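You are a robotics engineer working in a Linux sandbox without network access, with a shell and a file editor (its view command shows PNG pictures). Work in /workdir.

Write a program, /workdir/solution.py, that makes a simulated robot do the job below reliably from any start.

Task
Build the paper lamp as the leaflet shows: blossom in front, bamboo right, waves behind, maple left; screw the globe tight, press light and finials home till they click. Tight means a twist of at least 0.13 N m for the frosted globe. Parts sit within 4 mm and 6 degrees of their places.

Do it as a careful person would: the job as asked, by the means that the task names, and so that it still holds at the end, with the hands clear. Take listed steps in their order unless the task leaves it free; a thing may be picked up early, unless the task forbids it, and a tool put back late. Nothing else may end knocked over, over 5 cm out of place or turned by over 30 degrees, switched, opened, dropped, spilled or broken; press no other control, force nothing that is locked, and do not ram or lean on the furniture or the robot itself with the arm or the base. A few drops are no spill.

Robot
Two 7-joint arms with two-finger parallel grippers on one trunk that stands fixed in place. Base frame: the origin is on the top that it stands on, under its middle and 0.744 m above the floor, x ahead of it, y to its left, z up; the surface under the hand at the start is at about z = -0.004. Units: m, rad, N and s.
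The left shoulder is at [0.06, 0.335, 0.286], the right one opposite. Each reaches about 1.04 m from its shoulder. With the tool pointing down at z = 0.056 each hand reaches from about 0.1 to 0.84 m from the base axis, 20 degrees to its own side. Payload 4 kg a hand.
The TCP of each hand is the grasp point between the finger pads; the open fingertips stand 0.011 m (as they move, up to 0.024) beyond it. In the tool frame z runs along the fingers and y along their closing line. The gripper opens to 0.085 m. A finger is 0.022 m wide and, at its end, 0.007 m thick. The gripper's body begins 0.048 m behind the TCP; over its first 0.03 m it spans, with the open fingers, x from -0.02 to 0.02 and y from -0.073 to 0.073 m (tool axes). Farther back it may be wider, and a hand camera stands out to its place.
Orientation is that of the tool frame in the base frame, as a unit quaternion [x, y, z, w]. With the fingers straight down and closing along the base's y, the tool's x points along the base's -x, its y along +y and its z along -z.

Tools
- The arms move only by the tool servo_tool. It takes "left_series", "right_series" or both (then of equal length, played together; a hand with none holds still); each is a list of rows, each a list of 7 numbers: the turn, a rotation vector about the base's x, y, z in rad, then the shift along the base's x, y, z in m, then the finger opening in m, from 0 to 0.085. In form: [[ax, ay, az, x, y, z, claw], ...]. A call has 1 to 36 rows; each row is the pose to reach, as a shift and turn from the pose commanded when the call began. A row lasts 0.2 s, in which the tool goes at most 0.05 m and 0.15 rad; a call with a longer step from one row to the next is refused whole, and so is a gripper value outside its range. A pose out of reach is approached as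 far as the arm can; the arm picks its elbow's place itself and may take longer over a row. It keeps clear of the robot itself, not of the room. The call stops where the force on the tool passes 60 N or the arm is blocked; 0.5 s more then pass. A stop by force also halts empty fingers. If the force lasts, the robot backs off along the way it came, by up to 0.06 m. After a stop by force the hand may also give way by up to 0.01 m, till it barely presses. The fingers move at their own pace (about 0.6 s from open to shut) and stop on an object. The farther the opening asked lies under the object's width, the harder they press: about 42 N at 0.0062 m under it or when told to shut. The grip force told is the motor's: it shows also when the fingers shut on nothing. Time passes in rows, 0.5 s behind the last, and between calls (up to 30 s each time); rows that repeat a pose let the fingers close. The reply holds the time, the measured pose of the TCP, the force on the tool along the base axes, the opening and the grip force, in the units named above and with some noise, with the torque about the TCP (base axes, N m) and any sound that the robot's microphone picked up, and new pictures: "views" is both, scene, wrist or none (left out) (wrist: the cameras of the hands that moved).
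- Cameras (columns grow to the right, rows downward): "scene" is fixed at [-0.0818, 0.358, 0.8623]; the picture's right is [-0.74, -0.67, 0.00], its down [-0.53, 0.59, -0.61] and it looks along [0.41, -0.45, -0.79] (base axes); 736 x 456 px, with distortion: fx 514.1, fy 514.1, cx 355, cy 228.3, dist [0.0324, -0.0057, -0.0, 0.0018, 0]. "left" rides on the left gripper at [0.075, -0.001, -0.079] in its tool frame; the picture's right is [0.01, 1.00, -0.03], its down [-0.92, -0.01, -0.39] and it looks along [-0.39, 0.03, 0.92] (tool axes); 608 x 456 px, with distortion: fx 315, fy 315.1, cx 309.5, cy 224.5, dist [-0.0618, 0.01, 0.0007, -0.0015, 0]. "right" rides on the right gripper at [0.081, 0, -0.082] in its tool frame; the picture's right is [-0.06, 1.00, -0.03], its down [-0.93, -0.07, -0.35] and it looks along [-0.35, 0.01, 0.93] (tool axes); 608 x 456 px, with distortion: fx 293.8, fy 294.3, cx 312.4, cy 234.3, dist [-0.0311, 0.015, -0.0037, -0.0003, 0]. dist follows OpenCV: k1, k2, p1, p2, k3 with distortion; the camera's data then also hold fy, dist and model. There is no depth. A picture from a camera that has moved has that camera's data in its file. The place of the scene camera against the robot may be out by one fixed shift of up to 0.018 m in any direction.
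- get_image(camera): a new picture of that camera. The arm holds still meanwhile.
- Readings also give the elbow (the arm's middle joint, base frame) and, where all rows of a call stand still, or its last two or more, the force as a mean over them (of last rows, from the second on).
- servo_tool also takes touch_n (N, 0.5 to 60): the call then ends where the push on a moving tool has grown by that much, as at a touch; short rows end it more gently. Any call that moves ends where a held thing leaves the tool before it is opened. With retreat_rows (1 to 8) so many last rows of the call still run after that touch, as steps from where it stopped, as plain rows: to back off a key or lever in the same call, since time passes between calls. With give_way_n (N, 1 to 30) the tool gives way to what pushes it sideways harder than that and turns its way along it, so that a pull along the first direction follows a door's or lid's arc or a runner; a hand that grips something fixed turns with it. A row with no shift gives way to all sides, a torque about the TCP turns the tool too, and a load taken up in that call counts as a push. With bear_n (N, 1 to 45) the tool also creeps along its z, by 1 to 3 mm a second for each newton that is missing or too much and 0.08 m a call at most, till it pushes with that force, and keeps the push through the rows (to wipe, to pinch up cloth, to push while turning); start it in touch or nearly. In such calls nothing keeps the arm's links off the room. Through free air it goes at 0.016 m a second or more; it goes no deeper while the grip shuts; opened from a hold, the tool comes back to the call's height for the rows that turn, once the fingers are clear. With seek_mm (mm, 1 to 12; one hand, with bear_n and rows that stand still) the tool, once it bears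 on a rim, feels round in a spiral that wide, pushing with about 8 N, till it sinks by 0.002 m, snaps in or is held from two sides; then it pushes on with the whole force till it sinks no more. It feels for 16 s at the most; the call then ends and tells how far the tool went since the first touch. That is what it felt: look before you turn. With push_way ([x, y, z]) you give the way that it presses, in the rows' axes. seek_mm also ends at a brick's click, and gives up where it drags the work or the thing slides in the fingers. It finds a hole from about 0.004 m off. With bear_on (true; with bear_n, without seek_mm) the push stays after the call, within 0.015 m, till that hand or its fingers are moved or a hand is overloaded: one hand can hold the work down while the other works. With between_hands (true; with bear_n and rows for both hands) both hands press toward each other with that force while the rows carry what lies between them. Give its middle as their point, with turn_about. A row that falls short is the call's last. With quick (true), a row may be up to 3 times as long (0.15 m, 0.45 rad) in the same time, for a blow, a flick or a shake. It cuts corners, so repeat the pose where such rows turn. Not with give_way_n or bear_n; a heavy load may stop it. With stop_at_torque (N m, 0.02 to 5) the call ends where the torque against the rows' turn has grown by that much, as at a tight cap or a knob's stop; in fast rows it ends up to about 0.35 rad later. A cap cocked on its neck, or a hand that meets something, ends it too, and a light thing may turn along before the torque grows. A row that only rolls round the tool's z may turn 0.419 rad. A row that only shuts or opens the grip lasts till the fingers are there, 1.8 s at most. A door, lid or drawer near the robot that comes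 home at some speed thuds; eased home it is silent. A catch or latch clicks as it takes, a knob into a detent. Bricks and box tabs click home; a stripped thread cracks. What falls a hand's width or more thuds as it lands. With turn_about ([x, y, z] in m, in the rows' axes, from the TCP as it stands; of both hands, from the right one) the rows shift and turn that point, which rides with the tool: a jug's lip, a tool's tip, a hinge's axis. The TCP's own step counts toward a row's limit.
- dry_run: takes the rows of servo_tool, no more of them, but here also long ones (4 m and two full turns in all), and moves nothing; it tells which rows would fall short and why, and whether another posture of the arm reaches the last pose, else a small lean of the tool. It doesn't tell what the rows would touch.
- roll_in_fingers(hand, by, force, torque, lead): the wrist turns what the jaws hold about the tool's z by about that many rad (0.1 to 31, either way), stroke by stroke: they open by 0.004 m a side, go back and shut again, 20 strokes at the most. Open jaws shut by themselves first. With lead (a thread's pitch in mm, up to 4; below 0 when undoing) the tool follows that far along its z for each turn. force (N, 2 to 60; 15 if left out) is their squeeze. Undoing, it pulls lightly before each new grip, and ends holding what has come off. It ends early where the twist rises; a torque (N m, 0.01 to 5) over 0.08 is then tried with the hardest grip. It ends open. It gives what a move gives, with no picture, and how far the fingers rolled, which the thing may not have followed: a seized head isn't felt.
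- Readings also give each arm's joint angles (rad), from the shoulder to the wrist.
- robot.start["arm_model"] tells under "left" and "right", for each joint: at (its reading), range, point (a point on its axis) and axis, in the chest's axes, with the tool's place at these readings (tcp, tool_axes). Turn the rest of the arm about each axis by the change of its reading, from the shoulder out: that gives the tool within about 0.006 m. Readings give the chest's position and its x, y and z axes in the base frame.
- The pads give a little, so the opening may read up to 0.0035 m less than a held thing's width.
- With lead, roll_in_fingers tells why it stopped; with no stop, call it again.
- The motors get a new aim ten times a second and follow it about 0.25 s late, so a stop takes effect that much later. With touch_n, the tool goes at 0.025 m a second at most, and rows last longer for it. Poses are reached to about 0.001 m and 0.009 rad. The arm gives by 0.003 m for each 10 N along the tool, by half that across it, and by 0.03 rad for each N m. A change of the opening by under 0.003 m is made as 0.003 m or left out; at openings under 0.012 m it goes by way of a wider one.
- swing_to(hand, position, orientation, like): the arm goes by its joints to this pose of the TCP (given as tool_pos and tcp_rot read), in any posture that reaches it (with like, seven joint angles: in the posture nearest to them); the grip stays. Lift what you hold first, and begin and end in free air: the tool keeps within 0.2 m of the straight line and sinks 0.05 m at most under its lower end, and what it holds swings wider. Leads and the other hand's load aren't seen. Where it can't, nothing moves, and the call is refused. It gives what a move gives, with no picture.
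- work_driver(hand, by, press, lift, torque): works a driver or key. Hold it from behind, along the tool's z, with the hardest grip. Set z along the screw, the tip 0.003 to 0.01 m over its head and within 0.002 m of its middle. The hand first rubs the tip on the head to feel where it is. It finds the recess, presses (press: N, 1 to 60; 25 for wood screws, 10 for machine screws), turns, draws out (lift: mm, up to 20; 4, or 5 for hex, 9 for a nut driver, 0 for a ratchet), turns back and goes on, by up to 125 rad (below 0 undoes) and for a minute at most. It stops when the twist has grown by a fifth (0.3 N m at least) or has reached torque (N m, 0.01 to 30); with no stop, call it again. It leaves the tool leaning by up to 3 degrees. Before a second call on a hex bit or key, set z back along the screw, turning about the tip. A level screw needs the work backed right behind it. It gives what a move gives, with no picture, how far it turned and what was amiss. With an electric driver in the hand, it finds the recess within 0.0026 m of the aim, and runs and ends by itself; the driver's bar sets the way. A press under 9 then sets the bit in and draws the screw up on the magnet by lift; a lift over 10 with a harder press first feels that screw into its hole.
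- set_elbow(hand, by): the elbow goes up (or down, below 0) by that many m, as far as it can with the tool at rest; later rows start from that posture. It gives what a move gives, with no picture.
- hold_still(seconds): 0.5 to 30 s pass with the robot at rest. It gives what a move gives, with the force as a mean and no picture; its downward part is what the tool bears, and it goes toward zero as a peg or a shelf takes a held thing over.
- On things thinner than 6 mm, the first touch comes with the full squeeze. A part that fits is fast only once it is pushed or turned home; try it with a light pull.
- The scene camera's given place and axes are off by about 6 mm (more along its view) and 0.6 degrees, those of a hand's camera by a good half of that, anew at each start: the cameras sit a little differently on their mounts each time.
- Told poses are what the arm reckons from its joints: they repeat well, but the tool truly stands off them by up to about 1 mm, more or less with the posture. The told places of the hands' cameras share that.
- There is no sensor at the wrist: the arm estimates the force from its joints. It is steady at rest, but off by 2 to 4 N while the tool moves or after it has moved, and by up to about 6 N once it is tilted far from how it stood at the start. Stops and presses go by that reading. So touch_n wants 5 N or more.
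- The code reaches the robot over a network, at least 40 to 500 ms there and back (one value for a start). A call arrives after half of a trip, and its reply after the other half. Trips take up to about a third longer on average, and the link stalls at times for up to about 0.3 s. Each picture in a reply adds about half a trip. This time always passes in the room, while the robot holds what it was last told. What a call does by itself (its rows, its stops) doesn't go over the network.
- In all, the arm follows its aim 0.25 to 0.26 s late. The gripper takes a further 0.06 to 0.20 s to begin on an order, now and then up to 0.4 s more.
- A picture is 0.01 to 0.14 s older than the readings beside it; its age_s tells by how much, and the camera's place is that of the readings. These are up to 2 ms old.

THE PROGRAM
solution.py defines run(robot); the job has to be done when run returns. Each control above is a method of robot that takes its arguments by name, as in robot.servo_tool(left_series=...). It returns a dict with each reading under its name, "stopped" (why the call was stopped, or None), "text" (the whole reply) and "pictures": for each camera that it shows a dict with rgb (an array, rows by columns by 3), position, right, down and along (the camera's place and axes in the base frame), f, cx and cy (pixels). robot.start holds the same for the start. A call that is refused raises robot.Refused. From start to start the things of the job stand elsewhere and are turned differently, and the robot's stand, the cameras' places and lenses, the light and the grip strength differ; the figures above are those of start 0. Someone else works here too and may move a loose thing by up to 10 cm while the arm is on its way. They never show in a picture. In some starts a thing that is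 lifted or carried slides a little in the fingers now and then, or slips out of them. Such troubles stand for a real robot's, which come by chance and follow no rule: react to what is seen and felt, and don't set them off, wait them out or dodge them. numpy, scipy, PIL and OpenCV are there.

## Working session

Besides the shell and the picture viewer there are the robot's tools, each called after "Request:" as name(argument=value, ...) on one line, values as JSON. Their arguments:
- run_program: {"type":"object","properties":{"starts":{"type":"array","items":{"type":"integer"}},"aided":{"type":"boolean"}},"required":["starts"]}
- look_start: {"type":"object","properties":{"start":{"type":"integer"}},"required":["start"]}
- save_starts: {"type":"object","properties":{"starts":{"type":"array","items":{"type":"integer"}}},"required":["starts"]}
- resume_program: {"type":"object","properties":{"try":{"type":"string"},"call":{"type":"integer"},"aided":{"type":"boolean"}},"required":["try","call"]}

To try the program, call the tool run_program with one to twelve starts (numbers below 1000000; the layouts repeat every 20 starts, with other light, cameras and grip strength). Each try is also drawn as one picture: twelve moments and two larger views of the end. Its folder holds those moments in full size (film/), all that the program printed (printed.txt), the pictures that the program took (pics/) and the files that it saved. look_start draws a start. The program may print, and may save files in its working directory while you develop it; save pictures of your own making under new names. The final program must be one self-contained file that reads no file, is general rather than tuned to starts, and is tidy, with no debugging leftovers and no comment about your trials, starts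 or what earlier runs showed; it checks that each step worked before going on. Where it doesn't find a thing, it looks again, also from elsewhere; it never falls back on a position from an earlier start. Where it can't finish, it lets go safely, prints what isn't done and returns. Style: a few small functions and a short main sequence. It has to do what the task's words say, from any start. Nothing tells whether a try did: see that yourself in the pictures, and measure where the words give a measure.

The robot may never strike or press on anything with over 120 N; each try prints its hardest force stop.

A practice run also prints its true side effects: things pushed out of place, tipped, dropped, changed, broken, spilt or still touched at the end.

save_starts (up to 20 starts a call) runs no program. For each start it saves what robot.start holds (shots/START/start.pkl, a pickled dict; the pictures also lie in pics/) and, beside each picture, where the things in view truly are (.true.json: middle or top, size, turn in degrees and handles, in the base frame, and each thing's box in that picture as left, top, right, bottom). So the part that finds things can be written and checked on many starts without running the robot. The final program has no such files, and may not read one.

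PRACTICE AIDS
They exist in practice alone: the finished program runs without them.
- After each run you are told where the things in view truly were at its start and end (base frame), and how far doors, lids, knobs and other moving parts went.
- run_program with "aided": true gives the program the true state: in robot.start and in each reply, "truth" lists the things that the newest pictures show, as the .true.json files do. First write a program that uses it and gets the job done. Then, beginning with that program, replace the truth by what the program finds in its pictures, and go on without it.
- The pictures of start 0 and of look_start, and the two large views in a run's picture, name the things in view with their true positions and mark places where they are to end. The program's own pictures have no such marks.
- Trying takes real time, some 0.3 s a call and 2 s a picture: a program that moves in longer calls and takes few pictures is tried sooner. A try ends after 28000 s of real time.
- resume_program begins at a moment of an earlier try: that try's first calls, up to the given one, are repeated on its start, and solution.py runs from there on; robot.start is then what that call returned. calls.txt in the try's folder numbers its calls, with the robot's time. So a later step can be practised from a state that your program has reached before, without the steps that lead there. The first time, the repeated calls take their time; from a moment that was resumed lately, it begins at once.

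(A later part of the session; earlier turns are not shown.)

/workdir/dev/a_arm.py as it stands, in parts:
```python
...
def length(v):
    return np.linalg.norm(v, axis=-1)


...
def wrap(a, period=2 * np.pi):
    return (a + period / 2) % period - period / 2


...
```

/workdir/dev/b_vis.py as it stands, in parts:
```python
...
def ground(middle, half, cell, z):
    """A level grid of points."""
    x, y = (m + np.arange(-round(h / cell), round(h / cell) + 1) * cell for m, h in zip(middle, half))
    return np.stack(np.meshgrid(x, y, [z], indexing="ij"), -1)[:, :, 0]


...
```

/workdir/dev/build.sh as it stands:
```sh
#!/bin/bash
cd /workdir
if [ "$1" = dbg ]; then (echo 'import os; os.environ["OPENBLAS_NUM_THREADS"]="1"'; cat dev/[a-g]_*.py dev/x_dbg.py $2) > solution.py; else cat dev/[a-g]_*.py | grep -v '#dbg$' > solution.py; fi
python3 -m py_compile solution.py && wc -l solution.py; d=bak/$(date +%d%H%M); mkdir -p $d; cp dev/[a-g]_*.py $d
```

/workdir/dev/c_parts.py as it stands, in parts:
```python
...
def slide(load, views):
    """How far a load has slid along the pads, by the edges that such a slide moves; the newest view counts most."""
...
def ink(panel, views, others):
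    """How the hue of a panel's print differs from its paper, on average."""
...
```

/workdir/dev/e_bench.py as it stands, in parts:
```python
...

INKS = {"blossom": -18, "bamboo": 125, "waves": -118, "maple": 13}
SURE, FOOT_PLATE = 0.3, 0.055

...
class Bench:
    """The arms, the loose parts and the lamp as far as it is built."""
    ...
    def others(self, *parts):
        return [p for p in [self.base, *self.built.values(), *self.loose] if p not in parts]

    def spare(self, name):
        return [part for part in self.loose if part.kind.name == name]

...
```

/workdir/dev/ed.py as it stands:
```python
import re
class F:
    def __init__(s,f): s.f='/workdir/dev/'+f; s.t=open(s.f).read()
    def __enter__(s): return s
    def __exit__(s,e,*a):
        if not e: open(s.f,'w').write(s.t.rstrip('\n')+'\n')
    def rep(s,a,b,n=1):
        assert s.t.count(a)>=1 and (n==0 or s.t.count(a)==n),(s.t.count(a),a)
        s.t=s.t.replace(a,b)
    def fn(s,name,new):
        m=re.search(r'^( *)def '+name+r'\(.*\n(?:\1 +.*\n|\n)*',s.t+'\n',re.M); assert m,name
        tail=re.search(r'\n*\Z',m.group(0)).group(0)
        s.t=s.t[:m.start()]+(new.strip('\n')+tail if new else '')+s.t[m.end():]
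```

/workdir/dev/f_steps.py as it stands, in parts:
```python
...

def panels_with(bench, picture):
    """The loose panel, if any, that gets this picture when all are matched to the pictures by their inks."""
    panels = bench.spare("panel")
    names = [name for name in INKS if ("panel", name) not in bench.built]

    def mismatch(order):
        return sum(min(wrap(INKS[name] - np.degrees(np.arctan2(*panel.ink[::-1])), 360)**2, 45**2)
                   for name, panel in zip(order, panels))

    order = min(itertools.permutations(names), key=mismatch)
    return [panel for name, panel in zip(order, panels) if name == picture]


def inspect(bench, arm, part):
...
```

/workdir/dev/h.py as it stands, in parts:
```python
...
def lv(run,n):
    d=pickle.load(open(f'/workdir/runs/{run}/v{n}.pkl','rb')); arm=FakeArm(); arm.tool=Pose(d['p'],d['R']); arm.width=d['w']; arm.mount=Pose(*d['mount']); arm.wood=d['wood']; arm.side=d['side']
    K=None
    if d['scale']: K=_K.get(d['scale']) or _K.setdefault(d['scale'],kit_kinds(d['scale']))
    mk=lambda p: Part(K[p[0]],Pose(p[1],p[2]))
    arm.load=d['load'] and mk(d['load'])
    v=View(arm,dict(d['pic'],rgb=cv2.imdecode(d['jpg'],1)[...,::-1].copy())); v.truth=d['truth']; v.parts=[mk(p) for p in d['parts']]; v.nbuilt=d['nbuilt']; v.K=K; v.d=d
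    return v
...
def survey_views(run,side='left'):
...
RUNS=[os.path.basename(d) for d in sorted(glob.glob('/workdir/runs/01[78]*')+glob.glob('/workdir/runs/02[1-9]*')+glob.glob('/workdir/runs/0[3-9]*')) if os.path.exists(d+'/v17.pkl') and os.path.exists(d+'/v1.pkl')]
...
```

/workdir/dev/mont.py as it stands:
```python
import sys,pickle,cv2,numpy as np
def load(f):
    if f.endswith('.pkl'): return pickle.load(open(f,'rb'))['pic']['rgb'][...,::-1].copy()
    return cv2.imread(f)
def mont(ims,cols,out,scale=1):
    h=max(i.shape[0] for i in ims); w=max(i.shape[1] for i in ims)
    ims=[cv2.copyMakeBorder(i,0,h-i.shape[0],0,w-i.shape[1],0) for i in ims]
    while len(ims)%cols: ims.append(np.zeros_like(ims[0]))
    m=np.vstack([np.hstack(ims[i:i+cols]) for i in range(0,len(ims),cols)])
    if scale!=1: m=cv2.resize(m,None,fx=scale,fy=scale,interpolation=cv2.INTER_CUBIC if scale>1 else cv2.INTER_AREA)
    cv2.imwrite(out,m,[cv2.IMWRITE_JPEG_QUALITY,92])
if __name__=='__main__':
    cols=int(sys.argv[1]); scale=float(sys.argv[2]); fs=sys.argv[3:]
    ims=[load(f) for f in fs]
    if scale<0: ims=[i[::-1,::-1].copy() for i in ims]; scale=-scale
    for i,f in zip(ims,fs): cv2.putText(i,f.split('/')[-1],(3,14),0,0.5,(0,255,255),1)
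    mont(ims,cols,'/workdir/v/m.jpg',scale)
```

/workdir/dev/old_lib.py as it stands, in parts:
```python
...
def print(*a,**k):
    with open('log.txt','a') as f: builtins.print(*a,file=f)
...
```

View /workdir/v/m.jpg

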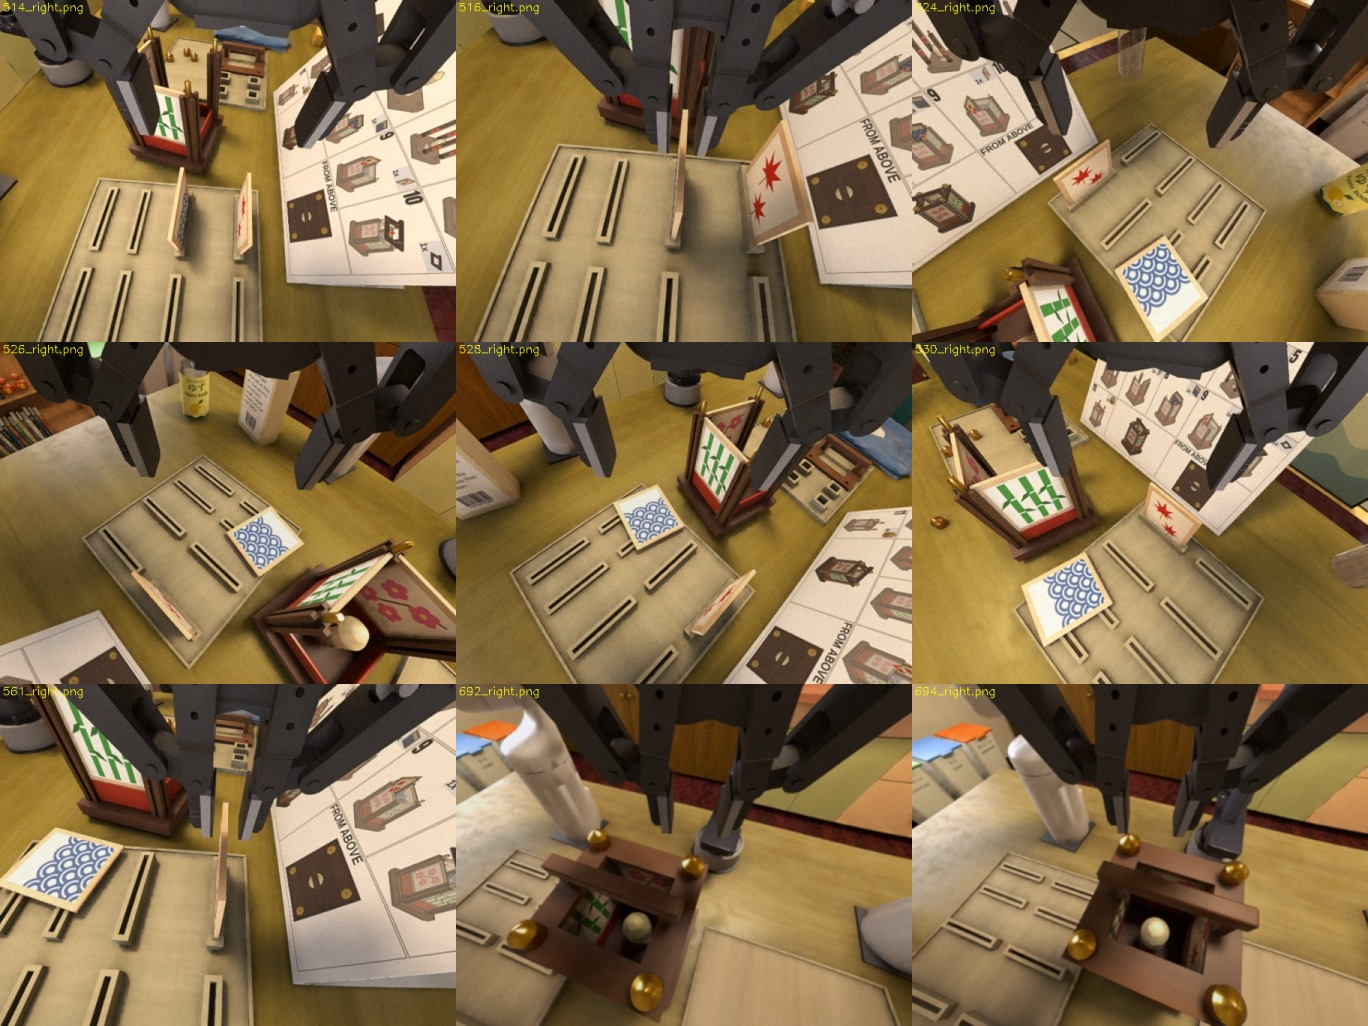

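```bash
cd /workdir; grep -n "def ink" -A22 dev/c_parts.py; cat dev/replay.py; cat dev/t_surv.py; cat dev/h.py; ls shots | tr '\n' ' '
```

```text
155:def ink(panel, views, others):
156-    """How the hue of a panel's print differs from its paper, on average."""
157-    size, total, count = panel.shape.size, np.zeros(2), 20
158-    points = panel.pose(ground((0, 0.55 * size[2]), size[[0, 2]] * 0.35, 0.003, 0).reshape(-1, 3)[:, [0, 2, 1]])
159-    for view in views:
160-        colours = view.colours(points)[view.shows(points, others)]
161-        if len(colours) > 50 and abs(unit(view.camera.p - panel.middle) @ panel.pose.R[:, 1]) > 0.15:
162-            tint = hue(colours) - np.median(hue(colours[np.argsort(-colours.sum(1))[:len(colours) // 5]]), 0)
163-            total, count = total + tint[length(tint) > 0.25].sum(0), count + len(tint)
164-    return total / count
165-
166-
167-def streaked(finial, views, others):
168-    """How far the gleams on a lying finial run along its axis, from 0 to 1."""
169-    up = unit(finial.pose.R[2] * (1, 1, 0))
170-    points = [turn(UP * angle) @ up * 10 + UP * z for angle in np.linspace(-0.8, 0.8, 7) for z in (2, 5.5, 9, 12.5)]
171-    points = finial.pose(vec(*points) * finial.shape.scale / 1000)
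172-    tones = [np.log(view.colours(points).sum(1)).reshape(7, 4) for view in views if view.shows(points, others).all()]
173-    return sum(tone.mean(1).var() for tone in tones) / (sum(tone.var() for tone in tones) + 0.01)
174-
175-
176-def holed(finial, views, others):
177-    """How plainly the hole of a finial that rests on its cone shows dark, from 0 to 1."""
# replay.py run/start : the survey of an unaided run from its pics/ (needs save_starts)
from t_chain import *
import json
def replay(run):
    run=run.replace('/','_start')
    class R: start=pickle.load(open(f'/workdir/shots/{run[9:]}/start.pkl','rb'))
    B=Bench(R); B.views=[]; files={s:iter(sorted(glob.glob(f'/workdir/runs/{run}/pics/*{s}.json'))[1:]) for s in('left','right')}; told={a.side:a.mount for a in B.arms}
    def look(arm):
        f=next(files[arm.side]); d=json.load(open(f)); arm.width=0.085
        arm.tool=Pose(d['position'],Rotation.from_matrix(np.array([d['right'],d['down'],d['along']]).T).as_matrix())@told[arm.side].inv
        B.views.append(View(arm,dict(d,rgb=cv2.imread(f[:-4]+'png')[...,::-1].copy()))); return B.views[-1]
    Arm.look=look; Arm.rise=lambda *a:None; Bench.travel=lambda *a:None
    B.survey(); os.remove('maps.npz'); return B
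if __name__=='__main__':
    B=replay(sys.argv[1]); print(B.base.pose.p*1000)
    for p in B.spare('finial'): print(p.middle*1000,p.pose.R[:,2],round(p.score,2),p.corners[:,2].min()*1000)
    p=max(B.spare('finial'),key=lambda p:p.middle[1]); B.loose=[p]; show(B,p)
from h import *
cv2.setNumThreads(1)
for run in [r for r in RUNS if len(sys.argv)<4 or sys.argv[3] in r][int(sys.argv[1])::int(sys.argv[2])]:
    B=Bench(Rb); out=run[1:3]+'/'+run[9:]; t0=time.time()
    for arm,names in zip(B.arms[::-1],(("panel","slat"),("post","frame","globe","light","finial"))):
        vs,f=survey_views(run,arm.side)
        if vs is None: continue
        B.kinds=f.K; B.base=f.parts[0]; T=true_parts(vs)
        for name in names:
            P=[]
            for _ in range(f.K[name].count): P.append(B.find_near(f.K[name],vs,B.side_of(arm),0.3)); B.loose.append(P[-1])
            x=B.find_near(f.K[name],vs,B.side_of(arm),0.3)
            e=max([min(length(p.middle-t['centre']) for p in P)*1000 for k,_,t in T if k==name],default=0)
            out+=f" {name[:3]} {min(p.score for p in P):.2f}/{x.score:.2f}"+(f" e{e:.1f}" if e>2 else '')
            if name=='finial': out+=f" d{max(length((p.middle-B.side_of(arm))[:2]) for p in P):.2f}"
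    print(out.replace('0.','.'),'%.0fs'%(time.time()-t0),flush=True)
# offline harness
import sys,pickle,glob,os,time
sys.path.insert(0,'/workdir/dev')
for _f in sorted(glob.glob('/workdir/dev/[a-g]_*.py')): exec(compile(open(_f).read(),_f,'exec'))
from mont import mont
np.set_printoptions(precision=2, suppress=True, linewidth=200)
class FakeArm: mount=None; load=None
def load_view(arm,f):
    d=pickle.load(open(f,'rb')); pic=d['pic']; arm.tool=Pose(d['p'],d['R']); arm.width=d['w']
    cam=Pose(pic['position'],Rotation.from_matrix(np.array([pic['right'],pic['down'],pic['along']]).T).as_matrix())
    if arm.mount is None: arm.mount=arm.tool.inv@cam
    v=View(arm,pic); v.truth=d['truth']; v.name=f; v.told=arm.tool.inv@cam; return v
def tr(v,n): return [t for t in v.truth if n in t['name']]
def calibrated(d,side,redo=False):
    arm=FakeArm(); c=f'{d}/{side}_cal.cache'
    if os.path.exists(c) and not redo:
        m,b,s,q=pickle.load(open(c,'rb')); arm.mount=Pose(*m); return arm,Pose(*b),s,q
    vs=[load_view(arm,f) for f in sorted(glob.glob(f'{d}/{side}cal*.pkl')+glob.glob(f'{d}/{side}over.pkl'))]
    t=tr(vs[-1],'lamp base')[0]; mount_from_pads(arm,vs)
    b,s,q=calibrate(arm,vs,Pose([*t['centre'][:2],-0.004],turn(UP*wrap(np.radians(t['yaw']+2),np.pi/2))),t['size'][0]/.138*1.02)
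    pickle.dump(((arm.mount.p,arm.mount.R),(b.p,b.R),s,q),open(c,'wb')); return arm,b,s,q
def overlay(v,items,centre=None,size=0.08,out=400):
    if centre is None: z=1; o=np.zeros(2); im=v.lens['rgb'][...,::-1]
    else:
        h=size/2*v.lens['f']/v.camera.inv(centre)[2]; o=v.project(centre)-h; z=out/2/h
        im=cv2.warpAffine(v.lens['rgb'][...,::-1].copy(),np.c_[np.eye(2)*z,-o*z],(out,out),flags=cv2.INTER_CUBIC)
    im=(255*(im/255.)**.7).astype(np.uint8).copy()
    for sh,pose,*col in items:
        P,_=sh.outline(pose.inv(v.camera.p)); outer=np.ones(len(P),bool)
        if len(P) and hasattr(v,'parts') and not col: P=P[v.shows(pose(P),[q for q in v.parts if q.pose is not pose])]
        for u,k in zip((v.project(pose(P))-o)*z,outer): cv2.circle(im,(int(u[0]*8),int(u[1]*8)),8 if centre is not None else 4,col[0] if col else (0,255,0) if k else (255,255,0),-1,cv2.LINE_AA,3)
    return im
SETS=sorted(glob.glob('/workdir/runs/003*')+glob.glob('/workdir/runs/007*'))
def backproject(v,uv,z):
    P=vec(0.3,0,z); L=v.lens; d=v.camera.R@vec((uv[0]-L['cx'])/L['f'],(uv[1]-L['cy'])/L['f'],1); P=v.camera.p+d*(z-v.camera.p[2])/d[2]
    for _ in range(5):
        u=v.project(P); J=np.c_[v.project(P+X*1e-4)-u,v.project(P+Y*1e-4)-u]/1e-4; P[:2]+=np.linalg.solve(J,np.array(uv)-u)
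    return P
def all_views(d,side):
    arm,b,s,q=calibrated(d,side)
    return arm,b,s,{os.path.basename(f)[1:-4]:load_view(arm,f) for f in sorted(glob.glob(f'{d}/{side}*.pkl'))}
def true_parts(views):
    out=[]
    for v in views:
        for t in v.truth:
            k=[k for k in('base','light','globe','finial','post','slat','panel','frame') if k in t['name']]
            if k and not any(o[0]==k[0] and length(vec(*o[2]['centre'])-t['centre'])<0.005 for o in out):
                out.append((k[0],Pose([*t['centre'][:2],t['foot_top_z'][0]],turn(UP*np.radians(t['yaw']))),t))
    return out
def set_wood(arm,views,b,s):
    P=b(np.array(circle(33,30,n=24))*s/1000); arm.wood=np.median(hue(np.concatenate([v.colours(P)[v.shows(P)] for v in views])),0)
_K={}
def lv(run,n):
    d=pickle.load(open(f'/workdir/runs/{run}/v{n}.pkl','rb')); arm=FakeArm(); arm.tool=Pose(d['p'],d['R']); arm.width=d['w']; arm.mount=Pose(*d['mount']); arm.wood=d['wood']; arm.side=d['side']
    K=None
    if d['scale']: K=_K.get(d['scale']) or _K.setdefault(d['scale'],kit_kinds(d['scale']))
    mk=lambda p: Part(K[p[0]],Pose(p[1],p[2]))
    arm.load=d['load'] and mk(d['load'])
    v=View(arm,dict(d['pic'],rgb=cv2.imdecode(d['jpg'],1)[...,::-1].copy())); v.truth=d['truth']; v.parts=[mk(p) for p in d['parts']]; v.nbuilt=d['nbuilt']; v.K=K; v.d=d
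    return v
def dbg_read(a): pass
def log(*a): pass
class Rb: start=pickle.load(open('/workdir/shots/0/start.pkl','rb'))
def bench_at(run,n):
    B=Bench(Rb); v=lv(run,n); B.base=v.parts[0]; B.scale=v.d['scale']; B.kinds=v.K
    B.built={(p.kind.name,i):p for i,p in enumerate(v.parts[1:1+v.nbuilt])}; B.loose=v.parts[1+v.nbuilt:]; B.area[:]=1
    f=f'/workdir/runs/{run}/maps.npz'
    if os.path.exists(f): m=np.load(f); B.grain=m['grain'].astype(np.float32); B.area=m['area']
    return B,v
def dbg_err(p): return ''
def survey_views(run,side='left'):
    out=[]
    for n in range(1,19):
        if not os.path.exists(f'/workdir/runs/{run}/v{n}.pkl'): break
        v=lv(run,n)
        if any(p.kind.name=='post' for p in v.parts): break
        out.append(v)
    n=len(out)+1; first=lv(run,n); own=next((w for w in (lv(run,k) for k in range(n,n+150) if os.path.exists(f'/workdir/runs/{run}/v{k}.pkl')) if w.arm.side==side),None)
    if own is None: return None,None
    vs=[v for v in out if v.arm.side==side]
    for v in vs: v.arm.mount,v.arm.wood=own.arm.mount,own.arm.wood
    return vs,first
RUNS=[os.path.basename(d) for d in sorted(glob.glob('/workdir/runs/01[78]*')+glob.glob('/workdir/runs/02[1-9]*')+glob.glob('/workdir/runs/0[3-9]*')) if os.path.exists(d+'/v17.pkl') and os.path.exists(d+'/v1.pkl')]
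def plain_view(run,n,like,side='left',width=0.085):
    """View from an unaided run's pics/, with the calibration of a debug view of the same start."""
    import json
    C=lambda d: Pose(d['position'],Rotation.from_matrix(np.array([d['right'],d['down'],d['along']]).T).as_matrix())
    f=f'/workdir/runs/{run}/pics/{n:03d}_{side}'; d=json.load(open(f+'.json')); arm=copy.copy(like.arm); arm.load=None
    arm.tool=C(d)@(like.tool.inv@C(like.lens)).inv; arm.width=width
    return View(arm,dict(d,rgb=cv2.imread(f+'.png')[...,::-1].copy()))
0 1 10 11 12 13 14 15 16 17 18 19 2 20 21 22 23 28 3 31 33 4 40 41 48 5 6 7 8 9 919 
```

```bash
cd /workdir/dev && nproc && cat > t_ink.py <<'E'
from h import *
cv2.setNumThreads(1)
for run in RUNS[int(sys.argv[1])::int(sys.argv[2])]:
    B=Bench(Rb); arm=B.arms[1]
    vs,f=survey_views(run,'right')
    if vs is None: continue
    B.kinds=f.K; B.base=f.parts[0]; B.loose=f.parts[1:]; out=[]
    for p in B.spare('panel'):
        k=ink(p,vs,B.others(p)); a=np.degrees(np.arctan2(*k[::-1])); n=min(INKS,key=lambda n:abs(wrap(INKS[n]-a,360)))
        out.append((n,round(float(wrap(a-INKS[n],360))),round(float(length(k)),2)))
    print(run,sorted(out),flush=True)
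E
for i in 0 1; do timeout 500 python t_ink.py $i 2 > /tmp/ink$i.txt 2>&1 & done; wait; cat /tmp/ink?.txt | wc -l; python - <<'E'
import collections
D=collections.defaultdict(list)
for f in('/tmp/ink0.txt','/tmp/ink1.txt'):
    for l in open(f):
        try: r,x=l.split(' ',1); x=eval(x)
        except Exception: print(l); continue
        if len({n for n,_,_ in x})!=4: print(l)
        for n,a,m in x: D[n].append((a,m))
for n,v in D.items(): print(n,len(v),min(a for a,_ in v),max(a for a,_ in v),min(m for _,m in v),max(m for _,m in v))
E
```

```text
2
126
018_start5 [('bamboo', 3, 0.4), ('maple', -14, 0.32), ('maple', 2, 0.31), ('waves', 8, 0.41)]

031_start725 [('bamboo', -2, 0.38), ('blossom', -9, 0.35), ('blossom', 14, 0.31), ('waves', -8, 0.26)]

037_start725 [('bamboo', -1, 0.38), ('blossom', -8, 0.34), ('blossom', 14, 0.3), ('waves', -9, 0.28)]

bamboo 126 -12 6 0.15 0.5
blossom 127 -10 14 0.18 0.45
maple 125 -15 13 0.15 0.39
waves 126 -11 15 0.25 0.53
```

```bash
cd /workdir/dev && sed -n 1,154p c_parts.py; sed -n 176,300p c_parts.py
```

```text
# ---------------------------------------------------------------- the parts

CELL, TRAY = 0.002, 0.006
# The sizes (mm) of the holders in which parts stand on the trays.
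HOLDERS = {"post": (33, 33, 21), "slat": (101, 15, 14), "panel": (101, 15, 25)}
# Where each part is gripped (mm): its width there, the height on it, and how far the fingertips may reach past.
GRIPS = {"light": (35.2, 37, [10]), "globe": (33.3, 26, [10, 7]), "post": (17.8, 130, [14, 1]), "slat": (4.5, 27, [10, 5]),
         "panel": (4.5, 93, [23, 10]), "frame": (13.8, 39, [10]), "finial": (19.8, 10, [7, 4.5, 0.7]),
         "flat slat": (31.5, 2.2, [1])}


class Kind:
    """A sort of part; period is the turn that leaves it as it was (0: any), cuts are its telling heights."""

    def __init__(self, name, count, shape, stuff, period, cuts=(0.3, 0.5, 0.7)):
        self.name, self.count, self.shape, self.stuff, self.period, self.cuts = name, count, shape, stuff, period, cuts
        self.middle = UP * shape.size[2] / 2
        width, height, depths = GRIPS.get(name, (0, 0, []))
        self.width, self.grip, self.depths = width * shape.scale / 1000, UP * height * shape.scale / 1000, vec(*depths) / 1000

    def rests(self):
        """The ways it can rest on a floor, with its middle over the origin."""
        step = min(np.pi / 8, 0.007 / self.shape.size[0])
        poses = [Pose(R=turn(UP * yaw)) for yaw in np.arange(0, self.period + 0.01, step)]
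        tilts = {"light": [90], "globe": [90], "finial": [90, 139]}.get(self.name, [])
        return poses + [Pose(R=turn(UP * i * np.pi / 8)) @ self.tipped(tilt) for tilt in tilts for i in range(16)]

    def tipped(self, degrees):
        pose = Pose(R=turn(Y * np.radians(degrees))) @ Pose(-self.middle)
        return pose + UP * -pose(np.concatenate(self.shape.corners))[:, 2].min()


class Part:
    def __init__(self, kind, pose, score=1.0):
        self.kind, self.shape, self.pose, self.score, self.just_seen = kind, kind.shape, pose, score, False
        self.ink = self.put_by = None

    @property
    def middle(self):
        return self.pose(self.kind.middle)

    @property
    def corners(self):
        return self.pose(np.concatenate(self.shape.corners))

    @property
    def upright(self):
        return self.pose.R[2, 2] > 0.9

    def hides(self, eye, points):
        rays = unit(points - eye)
        if length(np.cross(rays, self.middle - eye)).min(initial=1) > length(self.shape.size) / 2:
            return np.zeros(len(points), bool)
        return self.shape.first_hit(self.pose.inv(eye), rays @ self.pose.R) < length(points - eye) - 0.001


def kit_kinds(scale):
    def board(height):
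        return Shape(scale, [block((88.6, 4.4, height), 0)], least=4)

    plate = [block(size, 0, *np.multiply(at, side)) for side in (-1, 1)
             for size, at in (((128, 24, 8), (0, 52)), ((24, 128, 8), (52, 0)))]
    handle = [block((110, 14, 14), 32), block((10, 12, 24), 8, -45), block((10, 12, 24), 8, 45)]
    frame = Shape(scale, plate + handle, [circle(3.8, 8, 50 * a, 50 * b, n=12) for a, b in CORNERS])
    light = Shape(scale, [turned((17.2, 0), (18, 1.5), (18, 46)), turned((5, 46), (4.5, 57))], [circle(18, 46)[::-1]])
    globe = Shape(scale, [turned((15, 0), (15, 14)), turned((15, 13.5), (16.8, 18), (16.8, 34), (11, 44), (2, 52))])
    post = Shape(scale, [block((18, 18, 152), 0), turned((3, 152), (3, 170.5), (2.2, 172))])
    kinds = [Kind("pin", 0, Shape(scale, [turned((3, 0), (3, 18.5), (2.2, 20))]), "brass", 0),
             *(Kind(f"{name} holder", 0, Shape(scale, [block(size, 0)]), None, np.pi) for name, size in HOLDERS.items()),
             Kind("base", 0, base_shape(scale), None, np.pi / 2),
             Kind("post", 4, post, "shaded wood", np.pi / 2, (0.3, 0.6, 0.85)),
             Kind("panel", 4, board(101), "pale", np.pi, (0.99,)),
             Kind("frame", 1, frame, "wood", np.pi, (0.1, 0.85)),
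             Kind("globe", 1, globe, "white", 0),
             Kind("light", 1, light, "white", 0, (0.5, 0.75, 0.8)),
             Kind("slat", 4, board(32), "red", np.pi, (0.6, 0.9)),
             Kind("flat slat", 0, Shape(scale, [block((88.6, 32, 4.4), 0)], least=4), "red", np.pi, (0.9,)),
             Kind("finial", 4, Shape(scale, [turned((10, 0), (10, 14.5), (0.7, 22.7))], [circle(3.2, 0, n=12)]), "brass", 0)]
    return {kind.name: kind for kind in kinds}


def fit(part, views, spread, others=(), reaches=(6, 4, 2, 1.5), lowest=-1, riders=()):
    """The part moved to where its outline, and those of its riders, lie on edges; spread limits each shift and turn."""
    pivot, sofar = Pose(part.middle), np.zeros(7)
    for reach in reaches:
        shift, found, count = pivot @ Pose(-part.middle), [], 5
        for view, piece in itertools.product(views, (part, *riders)):
            pose = shift @ piece.pose
            points, out = piece.shape.outline(pose.inv(view.camera.p))
            points, out = pose(points[points[:, 2] > lowest]), out[points[:, 2] > lowest] @ pose.R.T
            if not len(points):
                continue
            seen = view.shows(points, [other for other in others if other is not piece])
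            count += 0.7 * seen.sum() + 0.3 * view.shows(points).sum()
            if seen.any():
                miss, plain, pixel = view.edges(points[seen], out[seen], reach, piece.kind.stuff)
                found.append((twist_rows(pivot, points[seen], out[seen]) / pixel[:, None], miss - sofar[6], plain))
        if not found:
            return Part(part.kind, part.pose, 0)
        rows, miss, plain = map(np.concatenate, zip(*found))
        rows = np.c_[rows, np.ones(len(rows))]
        step = robust_step(rows, miss, plain, np.r_[spread, 0.1], sofar, reach)
        pivot, sofar = pivot.nudged(step), sofar + step
    return Part(part.kind, pivot @ Pose(-part.middle) @ part.pose, np.sum(plain / (1 + (miss - rows @ step)**4)) / count)


def slide(load, views):
    """How far a load has slid along the pads, by the edges that such a slide moves; the newest view counts most."""
    way = unit(-views[0].tool.R[2] * (1, 0, 1))
    steps = ground((0, 0.015), (0.004, 0.017), 0.0005, 0).reshape(-1, 3)[:, :2]
    shifts, score = steps @ [np.cross(Y, way), way], 0
    for view in map(View.from_tool, views):
        points, out = load.shape.outline(load.pose.inv(view.camera.p))
        points, out, score = load.pose(points), out @ load.pose.R.T, score / 2
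        telling = np.flatnonzero((np.abs(out[:, 1]) < 0.7) & view.shows(points))
        for i in telling[::1 + len(telling) // 40]:
            miss, plain, _ = view.edges(points[i] + shifts, out[i], 1.5)
            score = score + plain / (1 + miss**2)
    return shifts[np.argmax(score / (1 + (steps[:, 0] / 0.006)**2 + np.abs(steps[:, 1]) / 0.07))]


def stuff_map(view, kind, others):
    """Where a picture shows the kind's stuff (as a log likelihood), and where it can tell."""
    like, clear = view.likeness(kind.stuff), view.clear.copy()
    if kind.stuff in CONTRASTS:
        channel, width, rise = CONTRASTS[kind.stuff]
        tone = np.log(view.image[..., channel]) / rise
        backdrop = cv2.morphologyEx(tone, cv2.MORPH_CLOSE, view.window(width / 2)) if kind.stuff == "white" else tone
        like = like * np.clip(tone - cv2.morphologyEx(backdrop, cv2.MORPH_OPEN, view.window(width)), 0, 1)
    for other in others:
        for corners in other.shape.corners:
            view.paint(clear, other.pose(corners), 0)
    return np.dstack([clear * np.log(0.1 + 0.9 * like), clear])


def match_maps(kind, views, grid, others):
    """For each way of resting and each place on the floor, how well the kind's cross-sections match all views."""
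    seen = [(view, stuff_map(view, kind, others)) for view in views]
    near = ground((0, 0), [length(kind.shape.size[:2 if kind.period else 3]) / 2 + 0.012] * 2, CELL, 0)
    layers, maps = {}, []
    for rest in kind.rests():
        maps.append(0)
        for z in np.round(2 * rest(kind.middle)[2] * vec(*kind.cuts), 4):
            if z not in layers:
                total = sum(sample(image, view.project(grid + UP * z)) for view, image in seen)
                layers[z] = np.exp((total[..., 0] - 0.7) / (total[..., 1] + 0.3))
            gap = kind.shape.gap(rest.inv(near + UP * z))
            inside, around = gap < 0.0005, (gap > 0.002) & (gap < 0.008)
            maps[-1] += cv2.filter2D(layers[z], -1, inside / inside.sum() - around / around.sum()) / len(kind.cuts)
    return np.array(maps)


def holed(finial, views, others):
    """How plainly the hole of a finial that rests on its cone shows dark, from 0 to 1."""
    points = finial.pose(vec((0, 0, 0), *circle(6.5, 0, n=8)) * finial.shape.scale / 1000)
    facing = [view for view in views if view.shows(points, others).all() and unit(finial.pose.inv(view.camera.p))[2] < -0.3]
    tones = [np.log(view.colours(points).sum(1)) for view in facing]
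    return np.mean([1] + [np.clip(tone[1:].mean() - tone[0], 0, 1) for tone in tones])


def marked(part, views, others):
    """How well the marks show that tell a part from its look-alikes: a print, or brass on top or round about."""
    def brass(points):
        like = np.concatenate([view.at(view.likeness("brass"), points)[view.shows(points, others)] for view in views])
        return like.sum() / (len(like) + 1)

    if part.kind.name == "panel":
        return min(1, 0.5 + 8 * length(ink(part, views, others)))
    if part.kind.name == "finial":
        alone = (1 - brass(part.middle + circle(0.017, 0)))**2
        if part.pose.R[2, 2] < -0.4:
            return alone * (0.5 + 0.42 * holed(part, views, others))
        return alone * (1 if part.upright else 0.65 + 0.7 * streaked(part, views, others)**2)
    top = brass(part.pose(np.outer(np.linspace(0.88, 0.97, 4), part.shape.size * UP)))
    return {"post": 0.5 + 0.7 * top, "light": 0.7 + 0.5 * top, "globe": 1 - top}.get(part.kind.name, 1)


def squared(post, views, others):
    """The post turned so that the dark lines of its grooves lie in the middles of its faces."""
    turns = turn(np.outer(np.radians(np.arange(360)), UP))
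    across = vec(*itertools.product([9], (-4.5, 0, 4.5), range(35, 140, 13))) * post.shape.scale / 1000
    points, score = post.pose(across @ turns.transpose(0, 2, 1)).reshape(-1, 3), 0
    for view in views:
        tone = np.log(view.colours(points).sum(1)).reshape(360, 3, -1)
        dip = (np.minimum(tone[:, 0], tone[:, 2]) - tone[:, 1]) * view.shows(points, others).reshape(360, 3, -1).all(1)
        facing = turns[:, :, 0] @ unit(post.pose.inv(view.camera.p) * (1, 1, 0))
        score = score + (dip.sum(1) * np.clip(4 * facing - 1, 0, 1)).reshape(4, 90).sum(0)
    return Part(post.kind, post.pose @ Pose(R=turns[np.argmax(score)]))


def settle(part, views, others):
    """Fits a part that rests on the top, perhaps with its foot in a holder."""
    name = part.kind.name
    height, tilt = {"finial": (0.002, 0.005), "panel": (0.0004, 0.005), "flat slat": (0.0015, 0.03)}.get(name, (0.0004, 0.001))
    spread, lowest = (0.01, 0.01, height, tilt, tilt), 0.016 if part.upright and name in ("post", "slat", "panel") else -1
    part = fit(part, views, (*spread, 0.3), others, lowest=lowest)
    for _ in range(2 * (name == "post" and part.upright)):
        part = fit(squared(part, views, others), views, (*spread, 0), others, (4, 1.5), lowest)
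    part.score *= marked(part, views, others)
    return part


def best_of(parts):
    return max(parts, key=lambda part: part.score)


def polish(part, views, others, floors):
    """Tries a part on floors that much higher or lower, and a post also turned."""
    eye = np.mean([view.camera.p for view in views], 0) - part.middle
    if part.kind.name == "post" and part.upright:
        part = best_of([part, settle(Part(part.kind, part.pose @ Pose(R=turn(UP * 0.8))), views, others)])
    rival = best_of([part] + [settle(Part(part.kind, part.pose + eye * step / eye[2]), views, others) for step in floors])
    return rival if rival.score > (1.6 if part.kind.name in ("slat", "post") else 1.07) * part.score else part


def find(kind, views, grid, others, floors=(-TRAY,), prior=lambda points: 1):
    """The likeliest part of a kind on the grid's floor, apart from the other parts; prior weighs the places."""
    def nearest_views(point):
        return sorted(views, key=lambda view: length(view.camera.p - point) - view.shows(point[None], others)[0])[:5]

    maps, rests, found = match_maps(kind, views, grid, others), kind.rests(), []
    for _ in range(max(6, len(grid) // 20)):
        spot = grid[np.unravel_index((maps.max(0) * prior(grid)).argmax(), maps.shape[1:])]
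        away = length(grid - spot)
        match, spots = maps[:, away < 0.015], grid[away < 0.015]
        maps[:, away < (0.015 if kind.period else 0.6 * kind.shape.size[2])] = -1
        ranks = np.argsort(-match.max(1))[:2]
        if not kind.period:
            best = np.argmax(match[1:].max(1))
            ranks = range(0, len(rests), 2) if kind.name == "finial" else [0, 1 + best, 1 + (best + 8) % 16]
        for r in ranks:
            found.append(settle(Part(kind, rests[r] + spots[match[r].argmax()]), nearest_views(spot + kind.middle), others))
            found[-1].weight = prior(spot) * np.clip(match.max() / (0.45 if kind.stuff in ("red", "white") else 0.25), 0, 1)
            found[-1].score *= found[-1].weight
        if best_of(found).score > 0.45:
            break
    best = best_of(found)
    part = polish(settle(best, nearest_views(best.middle), others), nearest_views(best.middle), others, floors)
    return Part(kind, part.pose, part.score * best.weight)
```

```bash
cd /workdir/dev && ls; cat t_plan.py; cat t_slide.py 2>/dev/null; grep -n "def hand_points" -A28 *.py | cut -d- -f3- | head -50; grep -n "def fingertip" -A6 *.py; grep -n "def ground" -A6 *.py
```

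```text
a_arm.py
b_vis.py
build.sh
c_parts.py
crop.py
d_arm.py
e1.py
e2.py
e3.py
e4.py
e5.py
e6.py
e7.py
e8.py
e_bench.py
ed.py
ends.py
f_steps.py
geo.py
geo2.py
h.py
lg
mont.py
moves.py
old_arm_e5.py
old_lib.py
ov
path.py
replay.py
res.sh
side.py
sv.py
t_brass.py
t_brass2.py
t_chain.py
t_conf.py
t_fin.py
t_find.py
t_frame.py
t_hue.py
t_ink.py
t_lamp.py
t_maps.py
t_marg.py
t_plan.py
t_refit.py
t_show.py
t_slide.py
t_stat.py
t_surv.py
t_tmp.py
t_white.py
t_yaw.py
t_yaw0.py
tt.py
x_dbg.py
xlib.py
from h import *
cv2.setNumThreads(1)
seen=set(); R=[]
for r in RUNS[::-1]:
    k=int(r[9:])%20
    if k not in seen: seen.add(k); R.append(r)
for run in sorted(R,key=lambda r:int(r[9:])%20)[int(sys.argv[1])::int(sys.argv[2])] if sys.argv[1].isdigit() else [a.replace('/','_start') for a in sys.argv[1:]]:
    n=next(n for n in range(10,20) if any(p.kind.name=='post' for p in lv(run,n).parts)); B,v=bench_at(run,n); b=B.base.pose
    B.holders=[Part(B.kinds[k+' holder'],p.pose) for k in (['post'] if os.environ.get('OLD') else HOLDERS) for p in B.spare(k)]
    out=run[9:]+('' if B.grain.any() else '(nomap)'); t0=time.time()
    for name,slot,g,_ in leaflet():
        if (name,slot)==('post',0):
            for p in sorted(B.spare('slat'),key=lambda p:-plan_ahead(B,p)[0]):
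                gain,w=plan_ahead(B,p)
                if gain<15: break
                out+=f" AHEAD{w.arm.side[0]}{np.degrees(np.arccos(min(1,-(w.start@w.grip.tool).R[2,2]))):.0f}:{w.cost:.0f}"; p.pose=w.end
        P=[p for p in B.loose if p.kind.name==name]
        if not P: out+=' none'; continue
        p=P[0]; goal=b@Pose(B.mm(*g[:3]),turn(UP*g[3]*np.pi/2))+UP*(0.07 if name=='slat' else 0.004); o=' '+name[:2]+':'
        if name=='slat': p=min(P,key=lambda p:plan_next(B,p,goal).cost)
        for i in range(4):
            c,arm,grip,now,then=plan_next(B,p,goal)
            if arm is None: o+=f'XXX{p.middle}'; break
            final=length(then.p-goal.p)<1e-6; o+='E'*int(grip.cost==6)
            o+=f"{arm.side[0]}{np.degrees(np.arccos(min(1,-(now@grip.tool).R[2,2]))):.0f}:{c:.0f}"; p.pose=then
            if final: break
            o+='>'
        if i or c>8: out+=o
        B.loose.remove(p); p.pose=b@Pose(B.mm(*g[:3]),turn(UP*g[3]*np.pi/2)); B.built[name,slot]=p
    print(out,f'{time.time()-t0:.0f}s',flush=True)
# collect (views, true slide) for all loads -> /tmp/slides.pkl ; evaluate estimator
from h import *
import re
cv2.setNumThreads(1)
if not os.path.exists('/tmp/slides.pkl') or 'new' in sys.argv:
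    D=[]
    for run in [r for r in RUNS if r[:3]>='021']:
        last=None; fresh=False
        for l in open(f'../runs/{run}/log.txt'):
            if '  grip' in l: fresh=True
            m=re.search(r'#(\d+)   load (\w+) \[(.*?)\] err\[(.*?)\]( tilt(\d+))?',l)
            if m and int(m[6] or 0)<5 and '  base' in last:
                D.append((run,int(m[1]),m[2],vec(*map(float,m[3].split())),vec(*map(float,m[4].split()))-vec(*map(float,re.search(r'err\[(.*?)\]',last+'err[0 0 0]')[1].split())),fresh))
            if m: fresh=False
            last=l
    pickle.dump(D,open('/tmp/slides.pkl','wb'))
D=pickle.load(open('/tmp/slides.pkl','rb'))
if __name__=='__main__':
  for k in ('light','globe','post','slat','panel','frame'):
    d=[x for x in D if x[2]==k and x[5]]
    print(k,len(d),' '.join(f"{x[0][1:3]}/{x[0][9:]}#{x[1]}:{x[4][2]:.0f}({x[3][2]:.0f})" for x in d if x[4][2]>2.5 or x[3][2]>2.5))
d_arm.py:16:def hand_points(opening, width):
    """Points on the hand and wrist, with a margin, while it closes from an opening to a width."""
    gap, tip = 500 * opening, 1000 * fingertip(width)
    boxes = [((-12, 12), (500 * width + 3, gap + 8), (tip - 6, tip)), ((-12, 12), (gap, gap + 15), (tip - 42, tip - 5)),
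             ((-17, 17), (gap, gap + 36), (tip - 58, tip - 39)), ((-19, 19), (gap, gap * 0.6 + 53), (-60, tip - 56)),
             ((-19, 19), (40, gap * 0.3 + 64), (-100, -46)), ((-23, 23), (0, 45), (-100, -46)),
             ((-40, 40), (0, 27), (-200, -100)), ((-27, 27), (0, 41), (-200, -100)),
             ((-59, -35), (0, 20), (-124, -81)), ((40, 105), (0, 25), (-125, -78)), ((35, 85), (0, 50), (-175, -138)),
             ((-50, 50), (0, 50), (-360, -200))]
    points = []
    for box in boxes:
        step = 3 if box[2][1] > 0 else 5 if box[2][1] > -150 else 12
        lattice = np.stack(np.meshgrid(*(np.linspace(a, b, int((b - a) / step) + 2) for a, b in box)), -1).reshape(-1, 3)
        points.append(lattice[np.isclose(lattice[:, :, None], box).any((1, 2)) & (lattice[:, 1] >= 0)])
    points = np.concatenate(points) / 1000
    return np.float32(np.r_[points, points * (1, -1, 1)])


class Arm:
    """One arm with its hand and camera; load is the part that it holds, posed in the tool's frame."""

    def __init__(self, robot, side):
        self.robot, self.side, self.sign = robot, side, 1 if side == "left" else -1
        self.model = {key: np.array(value) for key, value in robot.start["arm_model"][side].items()}
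        self.chest = np.array(robot.start["chest position"])
        self.shoulder = self.chest + self.model["point"][1]
        self.links = length(np.diff([*self.model["point"][[1, 3, 5]], self.model["tcp"]], axis=0))
        self.opening, self.load, self.source, self.wood, self.clicked = OPEN, None, None, None, False
        self.read(robot.start)
a_arm.py:96:def fingertip(opening):
a_arm.py-97-    """How far the fingertips stand beyond the TCP."""
a_arm.py-98-    return np.sqrt(0.0572**2 - (opening / 2 - 0.0053)**2) - 0.0326
b_vis.py:263:def ground(middle, half, cell, z):
b_vis.py-264-    """A level grid of points."""
b_vis.py-265-    x, y = (m + np.arange(-round(h / cell), round(h / cell) + 1) * cell for m, h in zip(middle, half))
b_vis.py-266-    return np.stack(np.meshgrid(x, y, [z], indexing="ij"), -1)[:, :, 0]
b_vis.py-267-
b_vis.py-268-
b_vis.py-269-def spot_base(view):
```

```bash
cd /workdir/dev && timeout 300 python t_slide.py new | fold -w 220
```

```text
light 56 28/508#19:2(4)
globe 56 28/517#40:3(2) 28/518#35:3(2) 29/603#40:6(5) 31/705#36:3(2) 31/728#34:3(4) 37/735#40:4(2) 38/744#30:3(3) 38/749#31:3(1) 38/753#35:3(2) 38/757#47:3(2)
post 224 28/319#83:2(4) 28/407#60:2(3) 28/407#67:2(4) 28/501#71:9(9) 28/508#82:0(5) 28/517#72:4(0) 29/603#67:3(2) 29/609#59:2(3) 31/705#64:3(0) 31/706#58:3(1) 31/728#52:-0(3) 31/728#58:5(7) 37/731#56:3(3) 37/731#65:2(3) 
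38/742#75:2(4) 38/744#57:3(3) 38/745#60:13(14) 38/746#82:2(3) 38/747#64:3(4) 38/751#55:3(2)
slat 224 28/422#99:1(4) 28/422#110:2(5) 28/501#78:4(6) 29/514#85:-1(3) 29/609#106:6(7) 29/612#77:4(-0) 29/619#98:7(3) 37/735#93:3(4) 37/738#89:6(0) 37/738#105:3(2) 38/747#88:4(5) 38/747#108:4(6)
panel 224 28/319#140:4(4) 28/422#124:3(4) 28/508#163:12(8) 28/517#126:6(5) 28/518#123:13(14) 37/735#128:6(4) 37/735#144:24(4) 37/738#119:5(2) 37/739#128:4(4) 37/739#142:3(4) 37/740#117:3(3) 38/741#126:13(14) 38/745#142:4
(4)
frame 54 29/609#141:3(0) 37/733#142:0(4) 37/738#142:5(3) 38/751#140:3(4)
```

```bash
cd /workdir/dev && python - <<'E'
from ed import F
with F('c_parts.py') as f:
    f.rep('"panel": (4.5, 93, [23, 10])','"panel": (4.5, 93, [33, 23, 10])')
    f.rep('ground((0, 0.015), (0.004, 0.017), 0.0005, 0)','ground((0, 0.019), (0.004, 0.021), 0.0005, 0)')
with F('f_steps.py') as f:
    f.fn('panels_with','''def panels_with(bench, picture):
    """The loose panel, if any, that shows this picture by its ink; finds that show none of the pictures are forgotten."""
    def mismatch(name, panel):
        return abs(wrap(INKS[name] - np.degrees(np.arctan2(*panel.ink[::-1])), 360)) if length(panel.ink) > 0.07 else 180

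    names = [name for name in INKS if ("panel", name) not in bench.built]
    for panel in bench.spare("panel"):
        if min(mismatch(name, panel) for name in names) > INK_LEEWAY:
            bench.loose.remove(panel)
    panels = bench.spare("panel")
    order = min(itertools.permutations(names), key=lambda order: sum(mismatch(*pair)**2 for pair in zip(order, panels)))
    return [panel for name, panel in zip(order, panels) if name == picture and mismatch(name, panel) <= INK_LEEWAY]
''')
with F('e_bench.py') as f:
    f.rep('INKS = {"blossom": -18, "bamboo": 125, "waves": -118, "maple": 13}\n','# The hue (degrees) of each picture\'s print against its paper, and how far a reading of it may be off.\nINKS, INK_LEEWAY = {"blossom": -18, "bamboo": 125, "waves": -118, "maple": 13}, 35\n')
E
grep -n "def panels_with" -A16 f_steps.py
cat > t_slide2.py <<'E'
from t_slide import *
bad=0;N=0
for run,n,k,est,err,fresh in [x for x in D if x[5] and x[0][:3]>='037'][int(sys.argv[1])::2]:
    vs=[lv(run,n-1),lv(run,n)]
    if not all(v.arm.load for v in vs): continue
    s=slide(vs[1].arm.load,vs)*1000; N+=1
    if length(s-est)>2: print(run,n,k,est,s,err,flush=True)
print(N,'done')
E
for i in 0 1; do timeout 550 python t_slide2.py $i > /tmp/sl$i.txt 2>&1 & done; wait; cat /tmp/sl?.txt
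```

```text
347:def panels_with(bench, picture):
348-    """The loose panel, if any, that shows this picture by its ink; finds that show none of the pictures are forgotten."""
349-    def mismatch(name, panel):
350-        return abs(wrap(INKS[name] - np.degrees(np.arctan2(*panel.ink[::-1])), 360)) if length(panel.ink) > 0.07 else 180
351-
352-    names = [name for name in INKS if ("panel", name) not in bench.built]
353-    for panel in bench.spare("panel"):
354-        if min(mismatch(name, panel) for name in names) > INK_LEEWAY:
355-            bench.loose.remove(panel)
356-    panels = bench.spare("panel")
357-    order = min(itertools.permutations(names), key=lambda order: sum(mismatch(*pair)**2 for pair in zip(order, panels)))
358-    return [panel for name, panel in zip(order, panels) if name == picture and mismatch(name, panel) <= INK_LEEWAY]
359-
360-
361-def inspect(bench, arm, part):
362-    """Whether a look from aside shows the part in its place."""
363-    inward = (bench.base.pose.p - part.pose.p) @ arm.tool.R[:, 1]
037_start725 135 frame [-0.5  0.   2.5] [ 0.  0. -1.] [0.1 0.2 0.3]
037_start733 142 frame [-1.   0.   3.5] [-1.   0.   0.5] [-0.4 -0.7  0.4]
037_start739 82 post [ 0.5  0.  -2. ] [-0.5  0.   2. ] [-0.1 -0.1  2. ]
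037_start739 114 slat [-1.5  0.   1.5] [-0.51  0.   -2.  ] [-0.88 -0.66 -0.63]
037_start740 138 frame [-1.5  0.  -2. ] [-0.5  0.  -0. ] [ 0.02 -0.92 -0.48]
038_start753 110 panel [-1.5  0.   2.5] [-0.5  0.  -0.5] [ 0.67 -0.63 -2.23]
181 done
037_start735 144 panel [2. 0. 4.] [-2.1   0.   25.49] [-1.7  0.7 24.3]
037_start738 75 post [ 0.  0. -2.] [-0.5  0.  -0. ] [-1.   0.7  0.9]
037_start740 49 post [1.  0.  2.5] [-1.48  0.    4.01] [ 0.6 -1.   2. ]
181 done
```

```bash
cd /workdir/dev && ./build.sh dbg && wc -l ../solution.py && grep -c "33, 23, 10" ../solution.py
```

```text
1704 solution.py
1704 ../solution.py
1
```

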